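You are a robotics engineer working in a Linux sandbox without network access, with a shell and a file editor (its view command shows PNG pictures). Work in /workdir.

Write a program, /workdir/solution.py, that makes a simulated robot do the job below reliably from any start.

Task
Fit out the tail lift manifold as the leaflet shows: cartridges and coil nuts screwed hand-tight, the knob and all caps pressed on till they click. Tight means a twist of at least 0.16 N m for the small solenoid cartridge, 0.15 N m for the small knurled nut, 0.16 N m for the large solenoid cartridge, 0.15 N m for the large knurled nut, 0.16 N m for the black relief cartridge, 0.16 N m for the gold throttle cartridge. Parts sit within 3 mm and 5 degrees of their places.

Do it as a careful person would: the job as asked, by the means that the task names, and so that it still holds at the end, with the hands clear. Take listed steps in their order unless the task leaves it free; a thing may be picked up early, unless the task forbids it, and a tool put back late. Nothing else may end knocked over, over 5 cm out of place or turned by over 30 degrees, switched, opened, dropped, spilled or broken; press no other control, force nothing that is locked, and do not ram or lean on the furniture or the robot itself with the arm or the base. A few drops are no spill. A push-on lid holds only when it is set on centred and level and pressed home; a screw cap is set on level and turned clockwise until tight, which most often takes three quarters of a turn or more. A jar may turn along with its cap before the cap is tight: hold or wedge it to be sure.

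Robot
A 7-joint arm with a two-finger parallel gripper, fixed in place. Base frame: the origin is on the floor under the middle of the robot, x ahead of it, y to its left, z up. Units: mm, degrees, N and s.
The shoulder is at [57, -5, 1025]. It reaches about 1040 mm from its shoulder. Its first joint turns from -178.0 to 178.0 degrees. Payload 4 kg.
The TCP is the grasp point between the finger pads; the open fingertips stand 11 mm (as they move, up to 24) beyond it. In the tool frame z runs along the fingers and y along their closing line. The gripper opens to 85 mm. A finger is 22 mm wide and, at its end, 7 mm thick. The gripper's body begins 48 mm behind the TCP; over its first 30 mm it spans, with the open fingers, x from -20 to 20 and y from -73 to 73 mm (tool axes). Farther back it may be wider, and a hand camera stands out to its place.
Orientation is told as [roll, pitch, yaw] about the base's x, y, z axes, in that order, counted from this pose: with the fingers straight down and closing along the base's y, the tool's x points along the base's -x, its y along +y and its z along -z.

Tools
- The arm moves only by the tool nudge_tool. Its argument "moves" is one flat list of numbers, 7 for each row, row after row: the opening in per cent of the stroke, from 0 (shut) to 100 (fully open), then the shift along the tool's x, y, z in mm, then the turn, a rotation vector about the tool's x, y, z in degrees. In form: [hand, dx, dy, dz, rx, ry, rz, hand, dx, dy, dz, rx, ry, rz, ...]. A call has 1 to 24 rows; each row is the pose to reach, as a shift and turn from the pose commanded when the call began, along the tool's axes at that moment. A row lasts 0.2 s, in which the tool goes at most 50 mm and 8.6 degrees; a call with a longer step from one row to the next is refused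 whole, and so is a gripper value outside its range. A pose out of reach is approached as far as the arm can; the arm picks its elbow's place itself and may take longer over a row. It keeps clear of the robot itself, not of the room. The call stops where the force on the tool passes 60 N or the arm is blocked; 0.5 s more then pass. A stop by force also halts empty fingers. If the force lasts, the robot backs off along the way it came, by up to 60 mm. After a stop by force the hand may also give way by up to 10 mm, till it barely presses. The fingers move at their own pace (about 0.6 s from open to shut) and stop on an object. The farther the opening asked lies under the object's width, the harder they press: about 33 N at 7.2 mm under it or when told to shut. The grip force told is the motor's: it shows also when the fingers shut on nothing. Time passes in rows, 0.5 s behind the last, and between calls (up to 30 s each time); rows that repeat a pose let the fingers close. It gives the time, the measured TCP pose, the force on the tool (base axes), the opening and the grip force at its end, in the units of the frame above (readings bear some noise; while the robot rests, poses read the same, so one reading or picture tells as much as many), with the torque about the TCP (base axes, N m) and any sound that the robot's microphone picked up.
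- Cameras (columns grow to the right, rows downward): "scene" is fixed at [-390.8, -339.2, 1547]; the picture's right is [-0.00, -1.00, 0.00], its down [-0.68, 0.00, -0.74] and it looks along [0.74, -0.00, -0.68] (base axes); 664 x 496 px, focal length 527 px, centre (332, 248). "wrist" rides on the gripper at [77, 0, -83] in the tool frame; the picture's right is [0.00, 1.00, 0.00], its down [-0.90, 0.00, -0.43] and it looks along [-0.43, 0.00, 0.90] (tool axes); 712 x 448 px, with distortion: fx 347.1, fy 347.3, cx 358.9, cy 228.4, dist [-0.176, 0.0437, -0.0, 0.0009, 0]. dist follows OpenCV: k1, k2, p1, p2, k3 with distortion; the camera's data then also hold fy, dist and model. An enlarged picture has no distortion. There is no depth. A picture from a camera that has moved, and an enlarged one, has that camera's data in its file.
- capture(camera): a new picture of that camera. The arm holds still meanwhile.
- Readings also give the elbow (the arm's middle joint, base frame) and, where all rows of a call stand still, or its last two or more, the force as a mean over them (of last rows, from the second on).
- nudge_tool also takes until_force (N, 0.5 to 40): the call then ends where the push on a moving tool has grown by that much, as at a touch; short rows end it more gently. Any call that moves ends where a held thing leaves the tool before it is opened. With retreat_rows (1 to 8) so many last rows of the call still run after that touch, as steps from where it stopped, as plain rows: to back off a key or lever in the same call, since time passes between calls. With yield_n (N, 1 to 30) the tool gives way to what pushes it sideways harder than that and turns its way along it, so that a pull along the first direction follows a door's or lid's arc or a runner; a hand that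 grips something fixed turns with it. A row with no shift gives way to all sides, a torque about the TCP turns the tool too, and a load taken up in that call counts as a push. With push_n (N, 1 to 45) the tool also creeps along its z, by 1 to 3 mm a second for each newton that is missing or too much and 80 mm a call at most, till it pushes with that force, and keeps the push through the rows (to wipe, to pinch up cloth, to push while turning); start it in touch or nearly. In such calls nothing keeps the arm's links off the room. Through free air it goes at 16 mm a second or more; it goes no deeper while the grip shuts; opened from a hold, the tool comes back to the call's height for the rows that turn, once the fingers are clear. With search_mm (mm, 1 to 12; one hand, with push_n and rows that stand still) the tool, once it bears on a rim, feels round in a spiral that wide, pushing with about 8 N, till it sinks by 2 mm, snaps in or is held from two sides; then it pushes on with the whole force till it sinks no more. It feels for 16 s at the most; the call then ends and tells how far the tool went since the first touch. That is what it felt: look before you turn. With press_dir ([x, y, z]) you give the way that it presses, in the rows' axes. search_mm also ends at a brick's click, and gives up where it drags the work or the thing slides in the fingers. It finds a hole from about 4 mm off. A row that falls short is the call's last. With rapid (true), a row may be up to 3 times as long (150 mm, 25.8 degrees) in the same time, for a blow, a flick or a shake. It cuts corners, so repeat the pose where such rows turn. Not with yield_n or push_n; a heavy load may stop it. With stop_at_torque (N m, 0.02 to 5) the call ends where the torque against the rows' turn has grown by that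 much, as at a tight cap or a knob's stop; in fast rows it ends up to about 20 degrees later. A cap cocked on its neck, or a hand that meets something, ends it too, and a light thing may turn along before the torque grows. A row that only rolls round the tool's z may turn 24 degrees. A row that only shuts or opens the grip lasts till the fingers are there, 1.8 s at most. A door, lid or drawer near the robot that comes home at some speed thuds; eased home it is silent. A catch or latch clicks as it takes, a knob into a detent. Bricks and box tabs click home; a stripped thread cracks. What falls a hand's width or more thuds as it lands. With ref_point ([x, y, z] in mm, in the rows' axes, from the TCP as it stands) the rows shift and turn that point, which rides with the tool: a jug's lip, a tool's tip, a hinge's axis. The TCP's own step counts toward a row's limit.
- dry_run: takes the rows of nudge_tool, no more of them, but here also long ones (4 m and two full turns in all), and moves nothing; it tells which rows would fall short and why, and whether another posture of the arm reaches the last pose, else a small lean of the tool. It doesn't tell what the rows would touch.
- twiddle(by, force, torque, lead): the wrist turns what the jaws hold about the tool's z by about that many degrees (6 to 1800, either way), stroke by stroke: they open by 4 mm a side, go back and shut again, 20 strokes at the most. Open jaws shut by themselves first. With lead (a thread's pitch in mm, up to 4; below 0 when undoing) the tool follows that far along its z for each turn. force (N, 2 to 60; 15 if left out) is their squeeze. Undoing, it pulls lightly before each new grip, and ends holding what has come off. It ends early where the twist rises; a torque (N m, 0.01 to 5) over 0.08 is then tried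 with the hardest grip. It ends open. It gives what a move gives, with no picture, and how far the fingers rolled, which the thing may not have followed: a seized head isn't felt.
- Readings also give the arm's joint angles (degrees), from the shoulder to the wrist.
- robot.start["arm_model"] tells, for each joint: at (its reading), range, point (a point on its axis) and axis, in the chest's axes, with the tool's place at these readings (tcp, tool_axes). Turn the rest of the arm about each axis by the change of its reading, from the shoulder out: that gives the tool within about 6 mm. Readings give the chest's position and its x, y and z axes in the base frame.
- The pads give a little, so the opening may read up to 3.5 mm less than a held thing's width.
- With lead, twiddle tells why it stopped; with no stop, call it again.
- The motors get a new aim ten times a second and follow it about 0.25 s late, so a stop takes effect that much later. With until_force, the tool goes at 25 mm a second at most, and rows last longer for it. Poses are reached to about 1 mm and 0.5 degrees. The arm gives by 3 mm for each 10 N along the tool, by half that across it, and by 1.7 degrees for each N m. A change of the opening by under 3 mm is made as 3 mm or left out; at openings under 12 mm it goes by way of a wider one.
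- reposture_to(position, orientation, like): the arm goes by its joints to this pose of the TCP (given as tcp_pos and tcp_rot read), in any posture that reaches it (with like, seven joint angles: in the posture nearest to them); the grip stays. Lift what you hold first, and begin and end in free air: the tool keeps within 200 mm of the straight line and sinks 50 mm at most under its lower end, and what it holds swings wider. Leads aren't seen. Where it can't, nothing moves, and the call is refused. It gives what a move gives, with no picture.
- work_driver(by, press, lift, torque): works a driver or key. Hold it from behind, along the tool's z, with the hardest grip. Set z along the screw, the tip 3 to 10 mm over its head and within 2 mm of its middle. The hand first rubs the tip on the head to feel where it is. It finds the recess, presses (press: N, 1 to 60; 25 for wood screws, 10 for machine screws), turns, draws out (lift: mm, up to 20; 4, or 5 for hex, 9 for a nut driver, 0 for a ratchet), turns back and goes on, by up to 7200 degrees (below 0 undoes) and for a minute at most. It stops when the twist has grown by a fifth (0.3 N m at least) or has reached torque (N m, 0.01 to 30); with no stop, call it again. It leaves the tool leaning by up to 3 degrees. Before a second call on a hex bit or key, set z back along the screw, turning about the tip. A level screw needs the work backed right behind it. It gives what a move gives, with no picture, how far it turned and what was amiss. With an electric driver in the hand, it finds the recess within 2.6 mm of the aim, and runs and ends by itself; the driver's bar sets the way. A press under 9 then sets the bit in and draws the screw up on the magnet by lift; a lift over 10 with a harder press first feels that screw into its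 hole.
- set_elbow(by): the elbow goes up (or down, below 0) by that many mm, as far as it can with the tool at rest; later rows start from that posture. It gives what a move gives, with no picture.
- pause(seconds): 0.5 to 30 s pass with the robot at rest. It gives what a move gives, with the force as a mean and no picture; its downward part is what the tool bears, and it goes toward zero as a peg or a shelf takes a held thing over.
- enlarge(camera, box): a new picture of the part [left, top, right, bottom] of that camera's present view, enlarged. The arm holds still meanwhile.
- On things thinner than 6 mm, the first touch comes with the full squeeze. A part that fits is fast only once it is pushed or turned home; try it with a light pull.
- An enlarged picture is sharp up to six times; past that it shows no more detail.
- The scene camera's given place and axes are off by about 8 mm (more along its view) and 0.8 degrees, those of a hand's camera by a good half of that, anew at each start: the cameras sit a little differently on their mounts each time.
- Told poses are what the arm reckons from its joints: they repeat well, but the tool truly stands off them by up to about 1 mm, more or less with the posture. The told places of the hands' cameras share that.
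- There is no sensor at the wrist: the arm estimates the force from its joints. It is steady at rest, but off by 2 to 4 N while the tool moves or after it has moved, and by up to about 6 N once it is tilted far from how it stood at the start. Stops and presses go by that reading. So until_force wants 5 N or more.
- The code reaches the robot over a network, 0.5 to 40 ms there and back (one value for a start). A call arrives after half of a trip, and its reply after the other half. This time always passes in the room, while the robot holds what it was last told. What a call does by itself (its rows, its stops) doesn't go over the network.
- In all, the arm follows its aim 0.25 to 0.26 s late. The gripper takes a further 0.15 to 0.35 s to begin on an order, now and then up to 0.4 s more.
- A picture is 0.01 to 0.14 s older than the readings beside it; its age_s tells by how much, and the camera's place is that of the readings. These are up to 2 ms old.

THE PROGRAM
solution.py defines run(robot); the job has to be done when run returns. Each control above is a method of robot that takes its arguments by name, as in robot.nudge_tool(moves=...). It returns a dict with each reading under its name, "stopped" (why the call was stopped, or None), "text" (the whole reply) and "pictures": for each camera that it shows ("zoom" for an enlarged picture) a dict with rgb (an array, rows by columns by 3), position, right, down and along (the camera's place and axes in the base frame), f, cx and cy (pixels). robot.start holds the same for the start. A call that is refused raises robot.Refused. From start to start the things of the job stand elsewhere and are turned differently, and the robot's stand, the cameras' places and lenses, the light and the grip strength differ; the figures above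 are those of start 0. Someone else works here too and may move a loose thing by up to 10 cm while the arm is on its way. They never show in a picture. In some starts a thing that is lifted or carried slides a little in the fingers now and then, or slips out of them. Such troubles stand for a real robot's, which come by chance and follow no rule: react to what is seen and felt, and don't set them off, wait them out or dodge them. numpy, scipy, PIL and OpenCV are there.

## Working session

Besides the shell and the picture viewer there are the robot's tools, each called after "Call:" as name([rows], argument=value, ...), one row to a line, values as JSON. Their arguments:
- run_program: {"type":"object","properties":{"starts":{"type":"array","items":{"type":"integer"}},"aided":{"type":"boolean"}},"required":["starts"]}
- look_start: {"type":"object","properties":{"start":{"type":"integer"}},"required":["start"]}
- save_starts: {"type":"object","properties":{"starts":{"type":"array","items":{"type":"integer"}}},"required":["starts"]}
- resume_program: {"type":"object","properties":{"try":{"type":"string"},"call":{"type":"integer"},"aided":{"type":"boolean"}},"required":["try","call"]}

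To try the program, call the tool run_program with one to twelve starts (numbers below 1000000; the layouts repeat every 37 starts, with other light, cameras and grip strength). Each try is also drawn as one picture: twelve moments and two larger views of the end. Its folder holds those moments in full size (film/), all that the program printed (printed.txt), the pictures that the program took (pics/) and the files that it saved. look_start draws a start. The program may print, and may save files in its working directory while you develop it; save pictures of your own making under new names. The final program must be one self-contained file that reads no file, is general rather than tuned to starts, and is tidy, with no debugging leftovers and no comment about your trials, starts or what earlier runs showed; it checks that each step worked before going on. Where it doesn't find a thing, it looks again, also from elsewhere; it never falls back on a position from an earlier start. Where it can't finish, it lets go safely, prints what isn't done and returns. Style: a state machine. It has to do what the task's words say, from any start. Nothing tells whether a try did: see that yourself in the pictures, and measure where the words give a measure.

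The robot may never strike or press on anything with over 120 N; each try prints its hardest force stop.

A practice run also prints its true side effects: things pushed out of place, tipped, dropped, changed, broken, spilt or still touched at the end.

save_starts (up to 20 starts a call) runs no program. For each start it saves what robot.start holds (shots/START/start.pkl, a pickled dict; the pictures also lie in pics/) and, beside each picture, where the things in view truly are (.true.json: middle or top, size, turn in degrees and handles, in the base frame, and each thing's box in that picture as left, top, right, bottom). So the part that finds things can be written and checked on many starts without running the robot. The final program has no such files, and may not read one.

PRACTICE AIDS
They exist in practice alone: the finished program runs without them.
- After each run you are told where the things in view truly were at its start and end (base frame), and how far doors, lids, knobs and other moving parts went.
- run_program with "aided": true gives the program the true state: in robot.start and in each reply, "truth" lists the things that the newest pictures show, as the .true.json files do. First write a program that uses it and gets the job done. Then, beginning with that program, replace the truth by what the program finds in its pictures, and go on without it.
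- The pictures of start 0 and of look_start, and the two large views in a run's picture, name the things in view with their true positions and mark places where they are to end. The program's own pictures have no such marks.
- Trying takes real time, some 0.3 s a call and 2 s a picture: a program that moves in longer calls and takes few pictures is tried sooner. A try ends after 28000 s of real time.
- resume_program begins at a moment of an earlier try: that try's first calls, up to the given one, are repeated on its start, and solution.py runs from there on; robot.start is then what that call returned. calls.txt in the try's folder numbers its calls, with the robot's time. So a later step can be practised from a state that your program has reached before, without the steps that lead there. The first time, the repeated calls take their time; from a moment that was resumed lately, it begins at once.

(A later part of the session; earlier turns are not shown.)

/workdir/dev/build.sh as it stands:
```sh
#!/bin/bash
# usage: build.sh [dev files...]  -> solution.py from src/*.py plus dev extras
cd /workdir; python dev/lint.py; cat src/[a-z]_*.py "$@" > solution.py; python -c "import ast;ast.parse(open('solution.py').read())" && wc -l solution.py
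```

```bash
cd /workdir; sed -n 1,400p src/i_job.py
```

```text
# ---------------------------------------------------------------- the job

PATIENCE = 8        # faults after which a place is given up
STAMINA = 100       # states after which it is given up all the same
SHIFT = 9000        # seconds after which the whole job is


class Job:
    """The state machine: each state does a piece of the work, checks it and names the next state."""

    def __init__(self, robot):
        self.robot, self.arm = robot, Arm(robot)
        self.mount = inverse(self.arm.tcp) @ View(robot.start['pictures']['wrist']).told
        self.fix, self.gains = np.eye(4), np.ones(3)
        self.manifold = self.bench = None
        self.todo, self.skipped = list(ORDER), []
        self.part = self.hold = self.move = self.goal = self.here = self.lost = None
        self.held = self.aside = self.proof = False
        self.spare = []
        self.states = self.faults = self.looks = self.asides = 0

    def run(self):
        state = self.locate
        while state:
            self.states += 1
            try:
                if self.states % STAMINA == 0:
                    self.faults = max(self.faults, PATIENCE)
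                    raise Fault('the work does not get on')
                state = state()
            except (Fault, self.robot.Refused, ValueError, IndexError, cv2.error) as fault:
                print(f'{self.step if self.bench and self.todo else "manifold"}: {fault}')
                state = None if state == self.finish else self.recover
        for step in dict.fromkeys(self.skipped + self.todo):
            print(f'Not done: {step}')

    @property
    def step(self):
        return self.todo[0]

    @property
    def above(self):
        """The steps already done whose parts sit on top of this one's."""
        return [step for step in self.bench.fitted if step.place == self.step.place and step.home > self.step.home]

    @property
    def lying_about(self):
        """The kinds of all the parts that are not on the manifold or in the hand."""
        kinds = [step.kind for step in STEPS if step not in self.bench.fitted]
        if self.held:
            kinds.remove(self.part.kind)
        return kinds

    # ------------------------------------------------------------ seeing and moving

    def space(self, without=None):
        return Space(self.arm.chain, self.bench.besides(without) if self.bench else [])

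    def view(self, picture=None):
        blocker = Thing(fingers(round(self.arm.width)), self.arm.tcp)
        return View(picture or self.arm.picture(), self.fix, self.gains, [blocker])

    def close_up(self, view, thing, margin=8.):
        """An enlarged picture of a thing that the view shows."""
        pixels = view.project(thing.cloud)
        half = (np.ptp(pixels, axis=0) / 2 + margin * view.scale(thing.middle)) / view.size
        half = view.size * np.clip(half.max(), 1 / 12, 1 / 2)
        centre = np.clip((pixels.min(0) + pixels.max(0)) / 2, half, view.size - half)
        return self.view(self.arm.picture(frame=[int(value) for value in (*(centre - half), *(centre + half))]))

    def go(self, goal):
        """Bring the hand, and what it holds, through free air to a pose."""
        space, arm = self.space(), self.arm
        load = carry(inverse(self.hold.tool), self.part.shape.cloud[::3]) if self.held else None
        width, speed = max(arm.width, arm.opening), 100 if self.held else 235
        if not self.held and abs(arm.joints[2]) > 40:
            arm.raise_elbow()
        path = (self.held and space.low_route(arm.tcp, arm.joints, goal, width, load, self.bench.top)
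                or space.route(arm.tcp, arm.joints, goal, width, load))
        if path and arm.follow(paced(path, speed, 8.2) + [goal]):
            return
        self.check_load()
        if path and 'force' in arm.stopped:
            raise Fault('the hand met something on its way')
        high = space.raised(goal, max(BENCH + 400 - goal[2, 3], 0))
        joints = arm.chain.posture(high)
        path = (joints is not None and arm.heave(BENCH + 400) and arm.reposture(high, joints)
                and space.route(arm.tcp, arm.joints, goal, width, load))
        if not (path and arm.follow(paced(path, speed, 8.2) + [goal])):
            self.check_load()
            raise Fault('the arm finds no way there')

    def check_load(self):
        if self.held and self.arm.width < self.hold.least - 5:
            self.held, self.part.frame = False, self.arm.tcp @ inverse(self.hold.tool)
            raise self.lose('has slipped out of the fingers')

    def lose(self, how):
        """The fault of a part whose place is no longer known."""
        self.bench.tumbled.add(self.part.kind)
        self.lost, self.bench.loose = self.part, [thing for thing in self.bench.loose if thing is not self.part]
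        return Fault(f'the {self.part.kind.name} {how}')

    def look_at(self, point, ways, distance, across=None):
        """A picture of a point from the first of these directions that the arm can take, or None."""
        space, chain = self.space(), self.arm.chain
        for way in ways:
            flat = unit(np.cross(UP, point - chain.shoulder)) if across is None else across
            for turn in (0, 45, -45, 90, -90, 180) if across is None else (0,):
                right = unit(np.cross(np.cross(way, rot('z', turn) @ -flat), way))
                camera = pose(point + distance * way, np.c_[right, np.cross(-way, right), -way])
                tool = camera @ inverse(self.mount)
                free = lowest(tool, FULL) > 50 and chain.spans(tool, 10) and space.gap(tool, self.arm.opening) > 15
                joints = chain.posture(tool) if free else None
                if joints is not None and (across is not None or chain.plain(joints)):
                    self.go(tool)
                    self.arm.rest()
                    return self.view()
        return None

    def overlook(self, point, across=None, distance=400.):
        """A picture of the bench round a point, from as straight above as the arm can."""
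        inward = unit((self.arm.chain.shoulder - point) * (1, 1, 0))
        return self.look_at(point, [unit(UP + inward * slope) for slope in np.arange(0, 1.3, .12)], distance, across)

    def overview(self, rows):
        spots = [(x, y, -HEIGHT) for index, y in enumerate(rows) for x in (-420, -220, 0, 200, 380)[::(-1) ** index]]
        views = [self.overlook(carry(self.manifold, spot), -self.manifold[:3, 0]) for spot in spots]
        return [view for view in views if view]

    def sighted(self, view):
        """The manifold's pose as this picture has it; as it was surveyed, where the picture shows too little of it."""
        others = [thing for thing in self.bench.besides(self.bench.block) if thing is not self.bench.plate]
        if self.held:
            others.append(Thing(self.part.shape, self.arm.tcp @ inverse(self.hold.tool)))
        pivot = self.step.seat(self.manifold, 0)
        block, share = fit(self.bench.block, [view], (1, 1, 1, .05, .05, .1), (2.5, 1.5, 1), others, pivot)
        return block.frame if share > .3 else self.manifold

    # ------------------------------------------------------------ setting up

    def locate(self):
        """Find the manifold and bring the arm into a plain posture over it."""
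        arm, pictures = self.arm, [self.robot.start['pictures'][name] for name in ('scene', 'wrist')]
        arm.grip(FULL)
        for azimuth in (0, -50, 50, -100, 100, None):
            guess = next((frame for frame in (find_manifold(View(p)) for p in pictures) if frame is not None), None)
            if guess is not None:
                axes = downward(heading(guess[:3, 1]) + 180, 21)
                station = pose(carry(guess, (0, 40, 350)) - axes @ self.mount[:3, 3], axes)
                if self.swing_to(station):
                    self.manifold = find_manifold(View(arm.picture()))
                    if self.manifold is not None:
                        return self.survey
            if azimuth is not None:
                self.swing_to(pose(arm.chain.shoulder + rot('z', azimuth) @ (450, 0, 60), downward(azimuth + 180, 21)))
                pictures = [arm.picture('scene'), arm.picture()]
        print('The manifold is not to be found.')
        return self.finish

    def swing_to(self, tool):
        joints = self.arm.chain.posture(tool)
        arrived = joints is not None and self.arm.reposture(tool, joints)
        self.arm.rest()
        return arrived

    def survey(self):
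        """Look over the bench, measure the camera's mount on the manifold and find the parts."""
        self.bench, self.fix, self.gains = None, np.eye(4), np.ones(3)
        views = self.overview((-130, 40))
        self.gains = balance(views)
        views = [view.corrected(self.fix, self.gains) for view in views]
        self.bench = self.furnish(views)
        near, yaw = [], heading(self.manifold[:3, 1]) + 180
        for x, z, rolls in ((90, 70, (-90, 0, 90)), (0, 135, (130, 0, -130)), (-90, 70, (-90, 0, 90))):
            for roll in rolls:
                tool = pose(carry(self.manifold, (x, -10, z)), downward(yaw + roll))
                if self.arm.chain.spans(tool) and self.arm.chain.posture(tool) is not None:
                    self.go(tool)
                    self.arm.rest()
                    near.append(self.view())
        nipples = [Thing(shape, self.manifold) for shape in NIPPLES]
        self.fix, self.manifold, agreement = calibrate(near, self.manifold, nipples, BENCH + HEIGHT)
        if agreement < .5:
            self.bench = None
            raise Fault('the pictures of the manifold do not agree')
        views, near = ([view.corrected(self.fix, self.gains) for view in group] for group in (views, near))
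        self.bench = self.furnish(views)
        self.bench.update(views, self.lying_about)
        if len(self.bench.loose) < len(STEPS):
            self.bench.update(near, self.lying_about)
        return self.choose

    def furnish(self, views):
        leaflet = find_leaflet(views, self.manifold)
        if leaflet is None:
            leaflet = find_leaflet(self.overview((160,)), self.manifold)
        if leaflet is None:
            self.bench = None
            raise Fault('the leaflet, which the arm has to keep clear of, is not to be found')
        return Bench(self.manifold, leaflet, bench_top(views, self.manifold))

    # ------------------------------------------------------------ fetching a part

    def choose(self):
        if not self.todo or self.arm.reply['time_s'] > SHIFT:
            return self.finish
        if self.step in self.bench.fitted:
            return self.inspect
        parts = [thing for thing in self.bench.loose if thing.kind is self.step.kind]
        if self.lost or not parts:
            return self.seek
        space, self.aside = self.space(), False
        parts = [thing for thing in parts if thing.bottom > LEVELS[-1] - 5] or parts
        for self.part in sorted(parts, key=lambda thing: np.linalg.norm(thing.middle - self.arm.tcp[:3, 3])):
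            if self.plan(space):
                return self.approach
        return self.make_room

    def seek(self):
        """Look for a missing part: where it was lost, over the bench, on the manifold and along the bench's edges."""
        lost, self.lost = self.lost, None
        kind = lost.kind if lost else self.step.kind

        def found(views=()):
            views = [view for view in views if view]
            if views:
                self.bench.update(views, self.lying_about, any_way=True)
            return sum(thing.kind is kind for thing in self.bench.loose) >= self.lying_about.count(kind)

        if found():
            return self.choose
        self.arm.grip(FULL)
        if lost and kind is self.step.kind and self.landed(lost):
            return self.inspect
        if lost:
            spots = np.r_[lost.middle[:2], BENCH] + circle(70, 0, 2) @ self.manifold[:3, :3].T
            if found([self.overlook(spot, distance=330) for spot in spots]):
                return self.choose
        if found(self.overview((30,))):
            return self.choose
        sides = ((-330, 0), (-180, 0), (-90, -90), (90, -90), (180, 0), (90, 90), (-90, 90))
        views = [view for view in (self.overlook(carry(self.manifold, (*side, -HEIGHT)), distance=260) for side in sides) if view]
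        if not found(views):
            charts = [Chart(view, self.bench.top, self.bench.besides(None)) for view in views]
            self.bench.loose += filter(None, [rummage(charts, kind, self.bench)])
        if found() or found(self.overview((-120, 200))):
            return self.choose
        self.faults += 2
        raise Fault(f'the {kind.name} is not to be found')

    def landed(self, lost):
        """Whether a part that was lost over its place has come to rest on it."""
        step = self.step
        part = Thing(step.kind.shape, step.seat(self.manifold, step.rests), step.kind)
        if np.linalg.norm((lost.middle - part.middle)[:2]) > 25 or self.gauge_closely(part) is None:
            return False
        self.bench.fitted[step], self.proof = part, False
        return True

    def seats(self, manifold, height):
        spins = (0,) if self.step.kind.family == 'coil' else range(0, 360, 15)
        return [self.step.seat(manifold, height) @ spun(spin) for spin in spins]

    def destination(self, space, hold, least):
        """The move that sets the part, so held, on its place or else aside on the bench."""
        step = self.step
        if self.aside:
            return space.set_down(hold, self.spare, HOVER, least)
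        return space.set_down(hold, self.seats(self.manifold, step.rests), step.meets + 12 - step.rests, least)

    def plan(self, space):
        """Choose how to take the part so that it can also be set down; False where there is no way."""
        after, known = self.space(without=self.part), {}

        def onward(way, hold):
            key = hold if self.part.kind.family == 'coil' or self.aside else way
            if key not in known:
                known[key] = self.destination(after, hold, 1.5)
            return known[key] and known[key].cost

        self.move = space.pick_up(self.part, self.mount, self.spare if self.aside else self.seats(self.manifold, 0), onward)
        return bool(self.move) and (self.aside or self.move.cost < 60 + 12 * self.faults)

    def plan_aside(self):
        """Choose how to bring the part to a free spot of the bench; False where there is no way."""
        space, self.aside, kind = self.space(), True, self.part.kind
        for tilt in (TOPPLING, 180) if tilt_of(self.part.frame) > 135 and 0 in kind.stable else kind.stable:
            self.spare = self.spare_poses(tilt)
            if self.plan(space):
                return True
        return False

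    def make_room(self):
        """The part cannot go straight to its place: set it aside first, or else push it into the open."""
        self.faults += .5
        if self.faults > PATIENCE:
            raise Fault('the part lies where the hand cannot take it')
        return self.approach if self.asides < 4 and self.plan_aside() else self.shove

    def clear_round(self):
        """Set aside one of the parts that hem this one in."""
        hemmed, tree = self.part, cKDTree(self.part.cloud)
        gaps = {thing: tree.query(thing.cloud)[0].min() for thing in self.bench.loose if thing is not hemmed}
        for self.part in sorted(gaps, key=gaps.get):
            if gaps[self.part] < 45 and self.plan_aside():
                return self.approach
        self.part = hemmed
        raise self.lose('lies where the hand cannot get at it')

    def shove(self):
        """Push the part along the bench with the shut fingertips."""
        arm, part = self.arm, self.part
        found = self.space(without=part).way_out(part, self.bench.top, int(self.faults) % 4 * 2)
        if not found:
            return self.clear_round
        move, shift, on_top = found
        self.asides = 0
        arm.opening = FULL
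        self.go(move.above(HOVER))
        arm.rest()
        before = part.middle
        self.bench.update([self.view()], self.lying_about)
        if part not in self.bench.loose or np.linalg.norm(part.middle - before) > 4:
            return self.choose
        arm.grip(0)
        if arm.line(move.above(8), 25, until_force=8) and arm.line(move.above(-6 * on_top), 7, until_force=6) != on_top:
            if on_top:
                arm.stroke(shift, 10)
            else:
                arm.line(shifted(arm.aim, shift), 20, until_force=12)
            part.frame = shifted(part.frame, .9 * (arm.tcp - move.tool)[:3, 3] * (1, 1, 0))
        arm.line(shifted(arm.aim, HOVER * UP), 60)
        arm.grip(FULL)
        self.bench.update([self.view()], self.lying_about, any_way=True)
        return self.choose

    def spare_poses(self, tilt):
        """Poses for the part on a free spot of the bench within easy reach."""
        spots = carry(self.manifold, list(product(range(-500, 501, 20), range(-300, 301, 20), (10 - HEIGHT,))))
        outward = spots - self.arm.chain.shoulder
        room = np.minimum(self.space(without=self.part).tree.query(spots)[0], -1.3 * beyond(self.bench.top, spots))
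        best = (np.minimum(room, 110) - np.maximum(abs(np.hypot(*outward[:, :2].T) - 540) - 70, 0) / 2
                - np.linalg.norm(spots - self.part.middle, axis=1) / 40 - 200 * (self.bench.level_at(spots) != BENCH)).argmax()
        turns = range(0, 360, 15) if tilt % 180 == 0 else heading(outward[best]) + np.arange(90, 271, 30)
        frames = [self.part.kind.resting(*spots[best, :2], BENCH, tilt, turn).frame for turn in turns]
        if tilt % 180 and self.part.kind.family != 'coil':
            frames = [frame @ spun(spin) for frame in frames for spin in range(0, 360, 30)]
        return frames

    def approach(self):
        """Hover over the part and see whether it is still where, and what, it was taken for."""
        part, arm, move = self.part, self.arm, self.move
        if part.kind.family == 'cap' and not part.sure:
            return self.examine
        arm.opening = min(move.opening + 30, FULL)
        self.go(move.above(HOVER))
        arm.rest()
        view, before = self.view(), part.frame
        self.bench.update([view], self.lying_about)
        if part not in self.bench.loose:
            raise self.lose('is no longer there')
        others = self.bench.besides(part)
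        charts = [Chart(picture, self.bench.top, others) for picture in (view, self.close_up(view, part, 14))]
        closer, share = settle(resolve(part, charts, others, True)[0], [charts[1].view], others, (1, .7))
        if share < .3:
            raise self.lose('is not what lies there')
        turned = closer.frame[:3, 2] @ before[:3, 2] < -.7 and part.kind.family != 'cartridge'
        part.frame = (flipped(closer) if turned else closer).frame
        tool, change = part.frame @ move.hold.tool, untwist(inverse(before) @ part.frame)
        part.sure &= tilt_of(twist(change)) < 30
        lift = max(FLOOR - lowest(tool, move.hold.width), 0)
        move.tool = shifted(tool, lift * UP)
        if (abs(change[:3]).max() < 15 and abs(change[3:]).max() < 8 and lift < 1.5 and (part.sure or part.kind.family != 'cap')
                and self.space().entry(move.tool, (move.opening,), HOVER, .3)):
            return self.take
        self.looks += 1
        if self.looks > 4:
            raise Fault(f'the pose of the {part.kind.name} stays unclear')
        return self.approach if self.plan(self.space()) else self.choose

    def examine(self):
        """See which end of a cap is the open one."""
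        part = self.part
        others, axis = self.bench.besides(part), part.frame[:3, 2]
        if 45 < tilt_of(part.frame) < 135:
            ways = [unit(UP + slope * side * rot('z', turn) @ axis)
                    for slope in (.8, .55) for turn in (0, 25, -25) for side in (1, -1)]
        else:
            ways = [unit(UP + point) for radius in (.01, .3, .6) for point in circle(radius, 0, 6)]
        rims = carry(part.frame, np.r_[circle(part.kind.girth, 0), circle(part.kind.girth, part.kind.length)])
        ways.sort(key=lambda way: np.any([t.shape.hides(t.frame, part.middle + 200 * way, rims) for t in others], 0).sum() // 4)
        view = self.look_at(part.middle, ways[self.looks % 3:], 200)
        if view:
            self.bench.update([view], self.lying_about)
        if not view or part not in self.bench.loose:
            raise self.lose('is not to be seen')
        close = self.close_up(view, part)
```

```bash
cd /workdir; sed -n 401,800p src/i_job.py
```

```text
        part.frame = resolve(part, [Chart(picture, self.bench.top, others) for picture in (view, close)], others, True)[0].frame
        eye = carry(inverse(part.frame), view.eye)
        mouth = hollow(close, part, others)
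        if (mouth > .5) != (eye[2] < 0):
            part.frame = flipped(part).frame
        self.looks += 1
        part.sure = abs(unit(eye)[2]) > .38 and abs(mouth - .5) > .15 or self.looks > 2
        return self.choose

    def take(self):
        """Go down round the part, shut the fingers on it and lift it."""
        part, arm, move = self.part, self.arm, self.move
        self.asides += self.aside
        arm.grip(move.opening)
        if not (arm.follow(paced([arm.aim, move.above(HOVER - 1), move.above(36)], 100, 8))
                and arm.line(move.above(3), 25, until_force=8)):
            raise self.lose('has something in its way')
        view, others, shift = self.view(), self.bench.besides(part), np.zeros(3)
        if view.shows(part.cloud, others).mean() > .6:
            seen, share = settle(part, [view], others, (2, 1))
            if share < .25:
                raise self.lose('is not between the fingers')
            shift = ((seen.middle - part.middle) * (1, 1, 0)).clip(-2, 2)
        arm.line(shifted(move.tool, shift), 10, hold=1, until_force=7)
        arm.grip(0)
        self.hold = Hold(inverse(shifted(part.frame, shift)) @ arm.tcp, move.hold.least, move.hold.width)
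        if not (self.hold.fits(arm.width) and arm.line(shifted(arm.aim, 8 * upward(move.tool)), 25, until_force=20)):
            arm.grip(move.opening)
            raise self.lose('does not come up with the fingers')
        self.bench.loose.remove(part)
        self.held = True
        arm.line(move.above(25), 60)
        self.check_load()
        return self.carry_over

    def measure_hold(self, view):
        """See how the part now sits in the fingers; False where it is not to be made out."""
        tcp, kind = self.arm.tcp, self.part.kind
        guess = Thing(kind.shape, tcp @ inverse(self.hold.tool), kind)
        close, pivot = self.close_up(view, guess, 12), tcp @ pose((0, 0, tip(self.hold.width) - 6))
        best = (guess, 0)
        for reach, swing in ((1.5, 0), (4, 0), (9, 0), *product((5,), (10, -10, 20, -20, 30, -30, 42, -42))):
            seen, spread = Thing(kind.shape, pivot @ pose(axes=rot('y', swing)) @ inverse(pivot) @ guess.frame, kind), reach / 1.5
            seen, _ = fit(seen, [close], (spread, .7, spread, .3, 1.5 * spread, .3), (reach, reach / 2, 1), (), pivot)
            if kind.family == 'coil':
                seen = plugged(seen, [close], (), 9)
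            elif kind.family == 'cartridge':
                seen, _ = max((fit(Thing(kind.shape, seen.frame @ spun(spin), kind), [close], (.1, .1, .1, 0, 0, 5), (2, 1), (),
                                   seen.frame) for spin in (0, 20, -20)), key=lambda result: result[1])
            best = max(best, fit(seen, [close], (.7, .5, .7, .3, 1, .3), (.6, .4), (), pivot), key=lambda result: result[1])
            if best[1] > .75 - abs(swing) / 200:
                break
        if best[1] < .66 - .06 * min(self.faults, 5):
            return False
        self.hold = Hold(inverse(best[0].frame) @ tcp, self.hold.least, self.hold.width)
        return True

    def carry_over(self):
        """Carry the part over its place and line it up there by eye."""
        arm, space = self.arm, self.space()
        self.move = self.destination(space, self.hold, -.5)
        if not self.move:
            raise Fault('the part cannot be set down as it is held')
        self.go(shifted(self.move.tool, (HOVER / 2 if self.aside else self.step.meets + 14 - self.step.rests) * UP))
        arm.rest()
        self.check_load()
        view, self.goal = self.view(), self.move.tool @ inverse(self.hold.tool)
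        self.part.sure = self.measure_hold(view)
        slide = untwist(inverse(self.move.tool) @ self.goal @ self.hold.tool)
        if np.linalg.norm(slide[3:]) > 7 and self.looks < 3:
            self.looks += 1
            return self.carry_over
        if self.aside:
            return self.put_aside
        if not self.part.sure:
            raise Fault('the part is not to be made out in the fingers')
        if space.gap(self.goal @ self.hold.tool, self.hold.width) < -.5:
            raise Fault('the part has slid too far in the fingers')
        self.here = self.sighted(view)
        self.goal = self.here @ inverse(self.manifold) @ self.goal
        return self.set_on

    def put_aside(self):
        """Lower the part till it touches the bench, and let it go."""
        arm, part, tool = self.arm, self.part, self.goal @ self.hold.tool
        if arm.line(shifted(tool, 6 * UP), 20, until_force=7):
            arm.line(shifted(tool, -14 * UP), 7, until_force=6)
        self.check_load()
        part.frame = self.goal
        if abs(tilt_of(self.goal) - TOPPLING) < 5:
            part.frame = part.kind.resting(*part.middle[:2], BENCH, 90, heading(self.goal[:3, 2])).frame
        self.let_go(self.move.opening, HOVER)
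        if not part.sure:
            raise self.lose('was put down as it hung in the fingers')
        part.sure, self.looks = False, 0
        self.bench.loose.append(part)
        return self.choose

    def let_go(self, opening, rise):
        arm = self.arm
        arm.grip(opening)
        self.held = False
        start, way = arm.aim, upward(arm.aim)
        arm.follow(paced([start, shifted(start, 15 * way)], 50, 8)
                   + paced([shifted(start, 15 * way), shifted(start, max(rise, 20) * way)], 150, 8))

    # ------------------------------------------------------------ fitting it

    def height(self):
        """How high over the block the lower end of the part between the fingers is."""
        return (inverse(self.here) @ self.arm.tcp @ inverse(self.hold.tool))[2, 3]

    def set_on(self):
        """Lower the part on to its place; where it lands on a rim, feel for the way in."""
        arm, step = self.arm, self.step
        is_cap = step.kind.family == 'cap'
        down = step.rests + (7 if is_cap else 2)

        def tool_at(height):
            return shifted(self.goal @ self.hold.tool, (height - step.rests) * UP)

        def astray():
            return np.linalg.norm((arm.tcp - tool_at(0))[:2, 3]) > 4.5

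        arm.clicked = False
        arm.line(tool_at(step.meets + 4), 40, hold=1)
        arm.line(tool_at(step.rests - 2.5), 10, until_force=7)
        for _ in range(2):
            self.check_load()
            if self.height() > down and not astray():
                arm.feel(3, 10)
        self.check_load()
        if astray() or self.height() > (down if is_cap or step.twist else step.meets - 12):
            arm.line(shifted(arm.aim, (step.meets + 14 - self.height()) * UP), 40)
            self.check_load()
            self.faults += 1
            if int(self.faults) % 3:
                return self.carry_over
            raise Fault('the part does not go on')
        if is_cap and not arm.clicked:
            arm.line(tool_at(step.rests - 6), 6, until_force=16)
        height = max(self.height(), step.home)
        self.proof = arm.clicked if is_cap else not step.twist and height < down
        self.bench.fitted[step] = Thing(step.kind.shape, shifted(
            self.manifold @ inverse(self.here) @ self.goal, (height - step.rests) * UP), step.kind)
        self.let_go(self.move.opening, step.kind.length + height - arm.tcp[2, 3] + self.here[2, 3] + 45)
        if step.twist:
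            return self.try_thread if step.kind.family == 'nut' else self.screw
        return self.press if is_cap and not self.proof else self.inspect

    def try_thread(self):
        """A nut that has sunk home without taking any twist has missed its thread: it is the wrong way up."""
        part = self.bench.fitted[self.step]
        self.open_wide()
        offset = self.gauge(part, self.view())
        if offset is None or offset[2] > 2.5:
            return self.screw
        part.frame = flipped(part).frame
        self.faults += 1
        return self.take_off

    def take_off(self):
        """Count a part that does not sit right among the loose ones again."""
        self.part = self.bench.fitted.pop(self.step)
        self.part.sure = True
        self.bench.loose.append(self.part)
        return self.choose

    def open_wide(self):
        self.arm.grip(FULL if self.space().gap(self.arm.tcp, FULL) > 5 else self.arm.opening)

    def press(self):
        """Press the part with the shut fingertips till it clicks."""
        arm, step, part = self.arm, self.step, self.bench.fitted[self.step]
        move = self.space(without=part).set_down(TIPS, self.seats(self.manifold, step.home + step.kind.length), 40, 0)
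        if not move:
            raise Fault('the hand cannot get at the part to press it')
        proud = part.frame[2, 3] - self.manifold[2, 3] - step.home
        self.go(shifted(move.tool, (proud + 30) * UP))
        arm.grip(0)
        arm.clicked = False
        if arm.line(shifted(move.tool, (proud + 4) * UP), 25, until_force=8):
            arm.line(shifted(move.tool, -14 * UP), 6, until_force=min(34 + 3 * self.faults, 40))
        self.proof |= arm.clicked
        arm.line(shifted(arm.aim, 45 * UP), 100)
        return self.inspect

    def straddle(self, part, band, leans, shortest, longest, lead=1.):
        """Bring the open fingers down round a band of a part on its place.

        Gives the opening and the angle through which the hand is free to turn; that share of it lies clockwise."""
        arm, step, space = self.arm, self.step, self.space(without=part)
        low, high, least, sided = band
        width, seat = least * (1.155 if sided else 1), step.seat(self.manifold, step.home)
        opening, reach = width + 9, min(high - low - 3, 24)
        for lean in leans:
            tool = pose((0, 0, high - reach + abs(lean) / 6.3), downward(0, lean)) @ pose((0, 0, -tip(width)))
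            self.hold = Hold(tool, least, width)
            first, last = space.arc(seat, self.hold, opening, longest)
            if last - first >= shortest and hand_gap(tool, width + 4, part.shape.cloud) > .5:
                break
        else:
            raise Fault('the hand has no room to turn the part')

        def tool_at(manifold, rise):
            height = part.frame[2, 3] - self.manifold[2, 3] + rise
            return step.seat(manifold, height) @ spun(first + lead * (last - first)) @ self.hold.tool

        arm.opening = opening + 20
        self.go(tool_at(self.manifold, step.kind.length - high + reach + 12 + 15 * len(self.above)))
        arm.rest()
        self.here = self.sighted(self.view())
        arm.grip(opening)
        if not (arm.line(tool_at(self.here, reach + 4), 40)
                and arm.line(tool_at(self.here, 0), 15, hold=1, until_force=8)):
            raise Fault('the fingers met something on the way down')
        return opening, last - first

    def leave(self, part, opening):
        """Note how far down the part has come, and take the fingers off it."""
        step = self.step
        part.frame = step.seat(self.manifold, max(self.height(), step.home))
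        self.let_go(opening, step.kind.length - self.hold.tool[2, 3] + 40 + 15 * len(self.above))

    def wind_back(self, start):
        """Turn the open hand anticlockwise round the part to a pose that it started from."""
        angle = (20 - heading((self.arm.tcp[:3, :3] @ start[:3, :3].T)[:, 0])) % 360 - 20
        if angle > 1:
            self.arm.wind(self.step.seat(self.here, 0), angle, 24, 0)
        self.arm.line(start, 20)

    def screw(self):
        """Run the part down its thread, by its stem where it has a long one."""
        arm, step, part = self.arm, self.step, self.bench.fitted[self.step]
        opening, _ = self.straddle(part, step.kind.bands[-1] if step.kind.length > 100 else step.kind.head, (0,), 120, 240)
        start, left, turned, down = arm.aim, self.height() - step.home, 0., False
        while not down and turned < 360 * (left + 2) / LEAD:
            turned += max(arm.twiddle(720, .2), 90)
            down, empty = bool(arm.stopped), arm.width < 3
            self.wind_back(shifted(start, -min(LEAD * turned / 360, left) * UP))
        self.leave(part, opening)
        return self.tighten if down and not empty else self.inspect

    def tighten(self):
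        """Turn the part by its head, in slow strokes, till two in a row are stopped by the twist."""
        arm, step, part = self.arm, self.step, self.bench.fitted[self.step]
        opening, stroke = self.straddle(part, step.kind.head, (0, 25, -25, 32, -32), 40, 80)
        seat, start, stops = step.seat(self.here, 0), arm.aim, 0
        for _ in range(12):
            arm.grip(0)
            width = arm.width
            if not self.hold.fits(width):
                break
            arm.wind(seat, -stroke, 2.5, -LEAD * stroke / 360, stop_at_torque=step.twist)
            stops = stops + 1 if 'torque' in arm.stopped else 0
            angle = -heading((arm.tcp[:3, :3] @ start[:3, :3].T)[:, 0])
            arm.grip(opening)
            if stops == 2 or self.height() < step.home - 2:
                break
            start = shifted(start, -LEAD * angle / 360 * UP)
            self.wind_back(start)
        self.proof = stops == 2
        self.leave(part, opening)
        return self.try_thread if step.kind.family == 'nut' and not self.proof and self.hold.fits(width) else self.inspect

    def align(self):
        """Turn a coil on its stem till its plug points to the leaflet; a nut on it is tried again afterwards."""
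        arm, step, part = self.arm, self.step, self.bench.fitted[self.step]
        angle = -heading((inverse(self.manifold) @ part.frame)[:3, 0])
        opening, arc = self.straddle(part, (step.kind.length / 2 + 8, *step.kind.head[1:]), (0, 15, -15), 30, 60, .5)
        arm.grip(0)
        arm.wind(step.seat(self.here, 0), np.clip(angle, -arc / 2, arc / 2), 1, 0, stop_at_torque=.25)
        self.leave(part, opening)
        self.todo[1:1] = [nut for nut in self.above if nut not in self.todo]
        self.proof = False
        return self.inspect

    def gauge(self, part, view):
        """How far a picture shows the part off its home, as a shift and a turn; None where it does not show it."""
        step, others = self.step, self.bench.besides(part)
        home = step.seat(self.sighted(view), step.home)
        proud = part.frame[2, 3] - self.manifold[2, 3] - step.home
        guesses = [Thing(part.shape, home @ pose((0, 0, lift)) @ spun(spin), part.kind)
                   for lift in {0, 3, 6, 10, round(proud)}
                   for spin in ((0, 20, 40) if part.kind.family == 'cartridge' else (0,))]
        close = self.close_up(view, Thing(part.shape, shifted(home, proud / 2 * UP)), 10 + abs(proud) / 2)
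        seen, share = max((fit(guess, [close], (.4, .4, 1.5, 1, 1, 5), (2, 1, .6), others, guess.frame) for guess in guesses),
                          key=lambda result: result[1] - (result[0].frame[2, 3] - home[2, 3]) / 200)
        if part.kind.family == 'coil':
            seen = flanked(plugged(seen, [close], others, 180), close)
            seen, share = fit(seen, [close], (.4, .4, .4, 0, 0, 0), (1, .6), others)
        if share < .55:
            return None
        offset = inverse(home) @ seen.frame
        part.frame = step.seat(self.manifold, step.home) @ offset
        return np.r_[offset[:3, 3], tilt_of(offset), heading(offset[:3, 0]) * (part.kind.family == 'coil')]

    def gauge_closely(self, part):
        """Gauge a part from where it shows best, or else from elsewhere."""
        firsts, seconds = ((-.15, 0, .15, .3, .5), (.3, .5, -.3)) if part.kind.family == 'coil' else ((1, .6, .3), (.3, 0, .6))
        for slopes in (firsts, seconds):
            ways = [self.manifold[:3, :3] @ unit(rot('z', turn) @ (0, -slope, 1))
                    for slope in slopes for turn in (0, 30, -30, 60, -60)]
            view = self.look_at(part.middle, ways, 190)
            offset = view and self.gauge(part, view)
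            if offset is not None:
                return offset
        return None

    def inspect(self):
        """See that the part sits home, from the side where there is doubt; if it does not, work on it again."""
        step, part = self.step, self.bench.fitted[self.step]
        family = part.kind.family

        def seated(offset):
            return offset is not None and (abs(offset) < (2, 2, 4.5 if family == 'coil' else 2, 4, 3.5)).all()

        self.open_wide()
        offset = None if family == 'coil' else self.gauge(part, self.view())
        if not (seated(offset) and self.proof):
            closer = self.gauge_closely(part)
            offset = offset if closer is None else closer
        if (seated(offset) and family in ('spacer', 'coil')
                or self.proof and (offset is None or seated(offset) or self.faults > PATIENCE / 2)):
            part.frame = step.seat(self.manifold, step.home) @ spun(heading((inverse(self.manifold) @ part.frame)[:3, 0]))
            self.move_on(self.todo[1:])
            return self.choose
        self.faults += 1
        if family == 'coil' and offset is not None and seated(offset * (1, 1, 1, 1, .05)) and self.faults < 5:
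            return self.align
        if self.above:
            print(f'{step}: it may not sit quite right')
            self.move_on(self.todo[1:])
            return self.choose
        if self.faults > PATIENCE:
            raise Fault('the part does not go home')
        if offset is None:
            self.part = self.bench.fitted.pop(step)
            raise self.lose('is not on its place')
        if step.twist and (self.proof or offset[2] < step.rests - step.home - 1.5):
            return self.screw if offset[2] > 1 else self.tighten
        if family == 'cap' and (self.proof or offset[3] < 6 and self.faults < 3):
            return self.press
        return self.take_off

    # ------------------------------------------------------------ trouble, and the end

    def recover(self):
        """Get clear after a fault and try again; give up a place after too many."""
        self.faults, self.looks = self.faults + 1, 0
        if self.held:
            return self.unload
        if self.faults > PATIENCE:
            if not (self.bench and self.todo):
                return self.finish
            self.skipped += [step for step in self.todo if step.place == self.step.place]
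            self.move_on([step for step in self.todo if step not in self.skipped])
        self.rise(max(70 - lowest(self.arm.tcp, self.arm.width), 30))
        return self.choose if self.bench else self.locate

    def move_on(self, todo):
        self.todo = todo
        self.states = self.faults = self.looks = self.asides = 0

    def rise(self, height):
        self.arm.line(self.space().raised(self.arm.aim, height), 80)

    def unload(self):
        """Find a spot on the bench for a part that cannot go to its place as it is held."""
        space, self.aside, tilts = self.space(), True, self.part.kind.stable
        tilts += (TOPPLING, 180) * (0 in tilts)
        for lift, tilt in product((0, 5, 12), tilts) if self.faults <= PATIENCE + 2 else ():
            self.spare = [shifted(frame, lift * UP) for frame in self.spare_poses(tilt)]
            if self.destination(space, self.hold, -.5):
                return self.carry_over
        self.held = False
        self.arm.line(shifted(self.arm.aim, (BENCH - self.arm.aim[2, 3]) * UP), 12, until_force=6)
        self.part.frame = self.arm.tcp @ inverse(self.hold.tool)
        self.let_go(self.hold.width + 10, HOVER)
        raise self.lose('had to be put down where it was')

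    def finish(self):
        """Take the hand clear."""
        self.rise(100)


def run(robot):
    Job(robot).run()
```

```bash
cd /workdir; cp -r src src_026; python - <<'E'
import glob,re
fs=sorted(glob.glob('src/[a-z]_*.py'))
for i,f in enumerate(fs):
    s=open(f).read().strip('\n')+'\n'
    if i: s='\n\n'+s
    open(f,'w').write(s)
E
dev/build.sh; awk 'length>130' solution.py | wc -l; awk 'length>120' solution.py | wc -l; grep -n -B3 -A2 '^# -----' solution.py | head -70; cat dev/lint.py; dev/build.sh dev/trace.py
```

```text
unused []
unknown attrs set()
2434 solution.py
6
53
24-    """A piece of the work did not come off."""
25-
26-
27:# ---------------------------------------------------------------- poses
28-
29-def rot(axis, angle):
--
87-    return np.c_[centre[0] + radius * np.cos(angle), centre[1] + radius * np.sin(angle), np.full(count, float(z))]
88-
89-
90:# ---------------------------------------------------------------- shapes
91-
92-class Solid:
--
272-        return 45 < tilt_of(self.frame) < 135
273-
274-
275:# ---------------------------------------------------------------- pictures
276-
277-class View:
--
422-    return sum(3 * edges.matches(thing.frame) - edges.count for edges in (Edges(view, thing, 1, others) for view in views)) / 2
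423-
424-
425:# ---------------------------------------------------------------- the arm
426-
427-FULL = 85.
--
661-        return next(iter(reply['pictures'].values()))
662-
663-
664:# ---------------------------------------------------------------- what stands on the bench
665-
666-BENCH = 740.
--
761-    return sheet.frame @ inverse(LEAFLET_LEAN)
762-
763-
764:# ---------------------------------------------------------------- the parts and the leaflet's steps
765-
766-TOPPLING = 108      # a tilt from which a part that was upside down drops on to its side
--
899-LEAD = 1.5
900-
901-
902:# ---------------------------------------------------------------- finding the loose parts
903-
904-BENCH_COLOUR = np.array([110, 150, 125])
--
1309-                old.frame, old.sure = new.frame, new.sure
1310-
1311-
1312:# ---------------------------------------------------------------- planning
1313-
1314-ALLOWANCE = np.array([0, 0, 1, 2, 2, 2, 4, 4, 5, 5, 6, 10.])
--
1646-        return None
1647-
1648-
1649:# ---------------------------------------------------------------- the job
1650-
1651-PATIENCE = 8        # faults after which a place is given up
import ast,builtins,glob,symtable,re,collections
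src=''.join(open(f).read() for f in sorted(glob.glob('/workdir/src/[a-z]_*.py'))); top=symtable.symtable(src,'s','exec'); tree=ast.parse(src)
G={s.get_name() for s in top.get_symbols() if s.is_assigned() or s.is_imported()}|set(dir(builtins))
def walk(t):
    for s in t.get_symbols():
        if s.is_global() and s.is_referenced() and s.get_name() not in G: print('undefined',s.get_name(),'in',t.get_name())
    for c in t.get_children(): walk(c)
walk(top)
words=collections.Counter(re.findall(r'\w+',src))
defs={n.name for n in ast.walk(tree) if isinstance(n,(ast.FunctionDef,ast.ClassDef))}
print('unused',[n for n in (defs|G)-set(dir(builtins)) if words[n]<2 and not n.startswith('__')])
for f in ast.walk(tree):
    if isinstance(f,ast.FunctionDef):
        st={n.id for n in ast.walk(f) if isinstance(n,ast.Name) and isinstance(n.ctx,ast.Store)}|{a.arg for a in f.args.args}; ld={n.id for n in ast.walk(f) if isinstance(n,ast.Name) and isinstance(n.ctx,ast.Load)}
        if st-ld-{'_','self'}: print('unused local',f.name,st-ld-{'_','self'})
known=defs|{n.attr for n in ast.walk(tree) if isinstance(n,ast.Attribute) and isinstance(n.ctx,ast.Store)}|{n.target.id for n in ast.walk(tree) if isinstance(n,ast.AnnAssign)}
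print('unknown attrs',{n.attr for n in ast.walk(tree) if isinstance(n,ast.Attribute) and n.attr not in known and ast.unparse(n.value) in ('self','arm','self.arm','space','self.bench','part','step','self.step','move','self.move','kind','part.kind','self.hold','self.chain')})
unused []
unknown attrs set()
2516 solution.py
```

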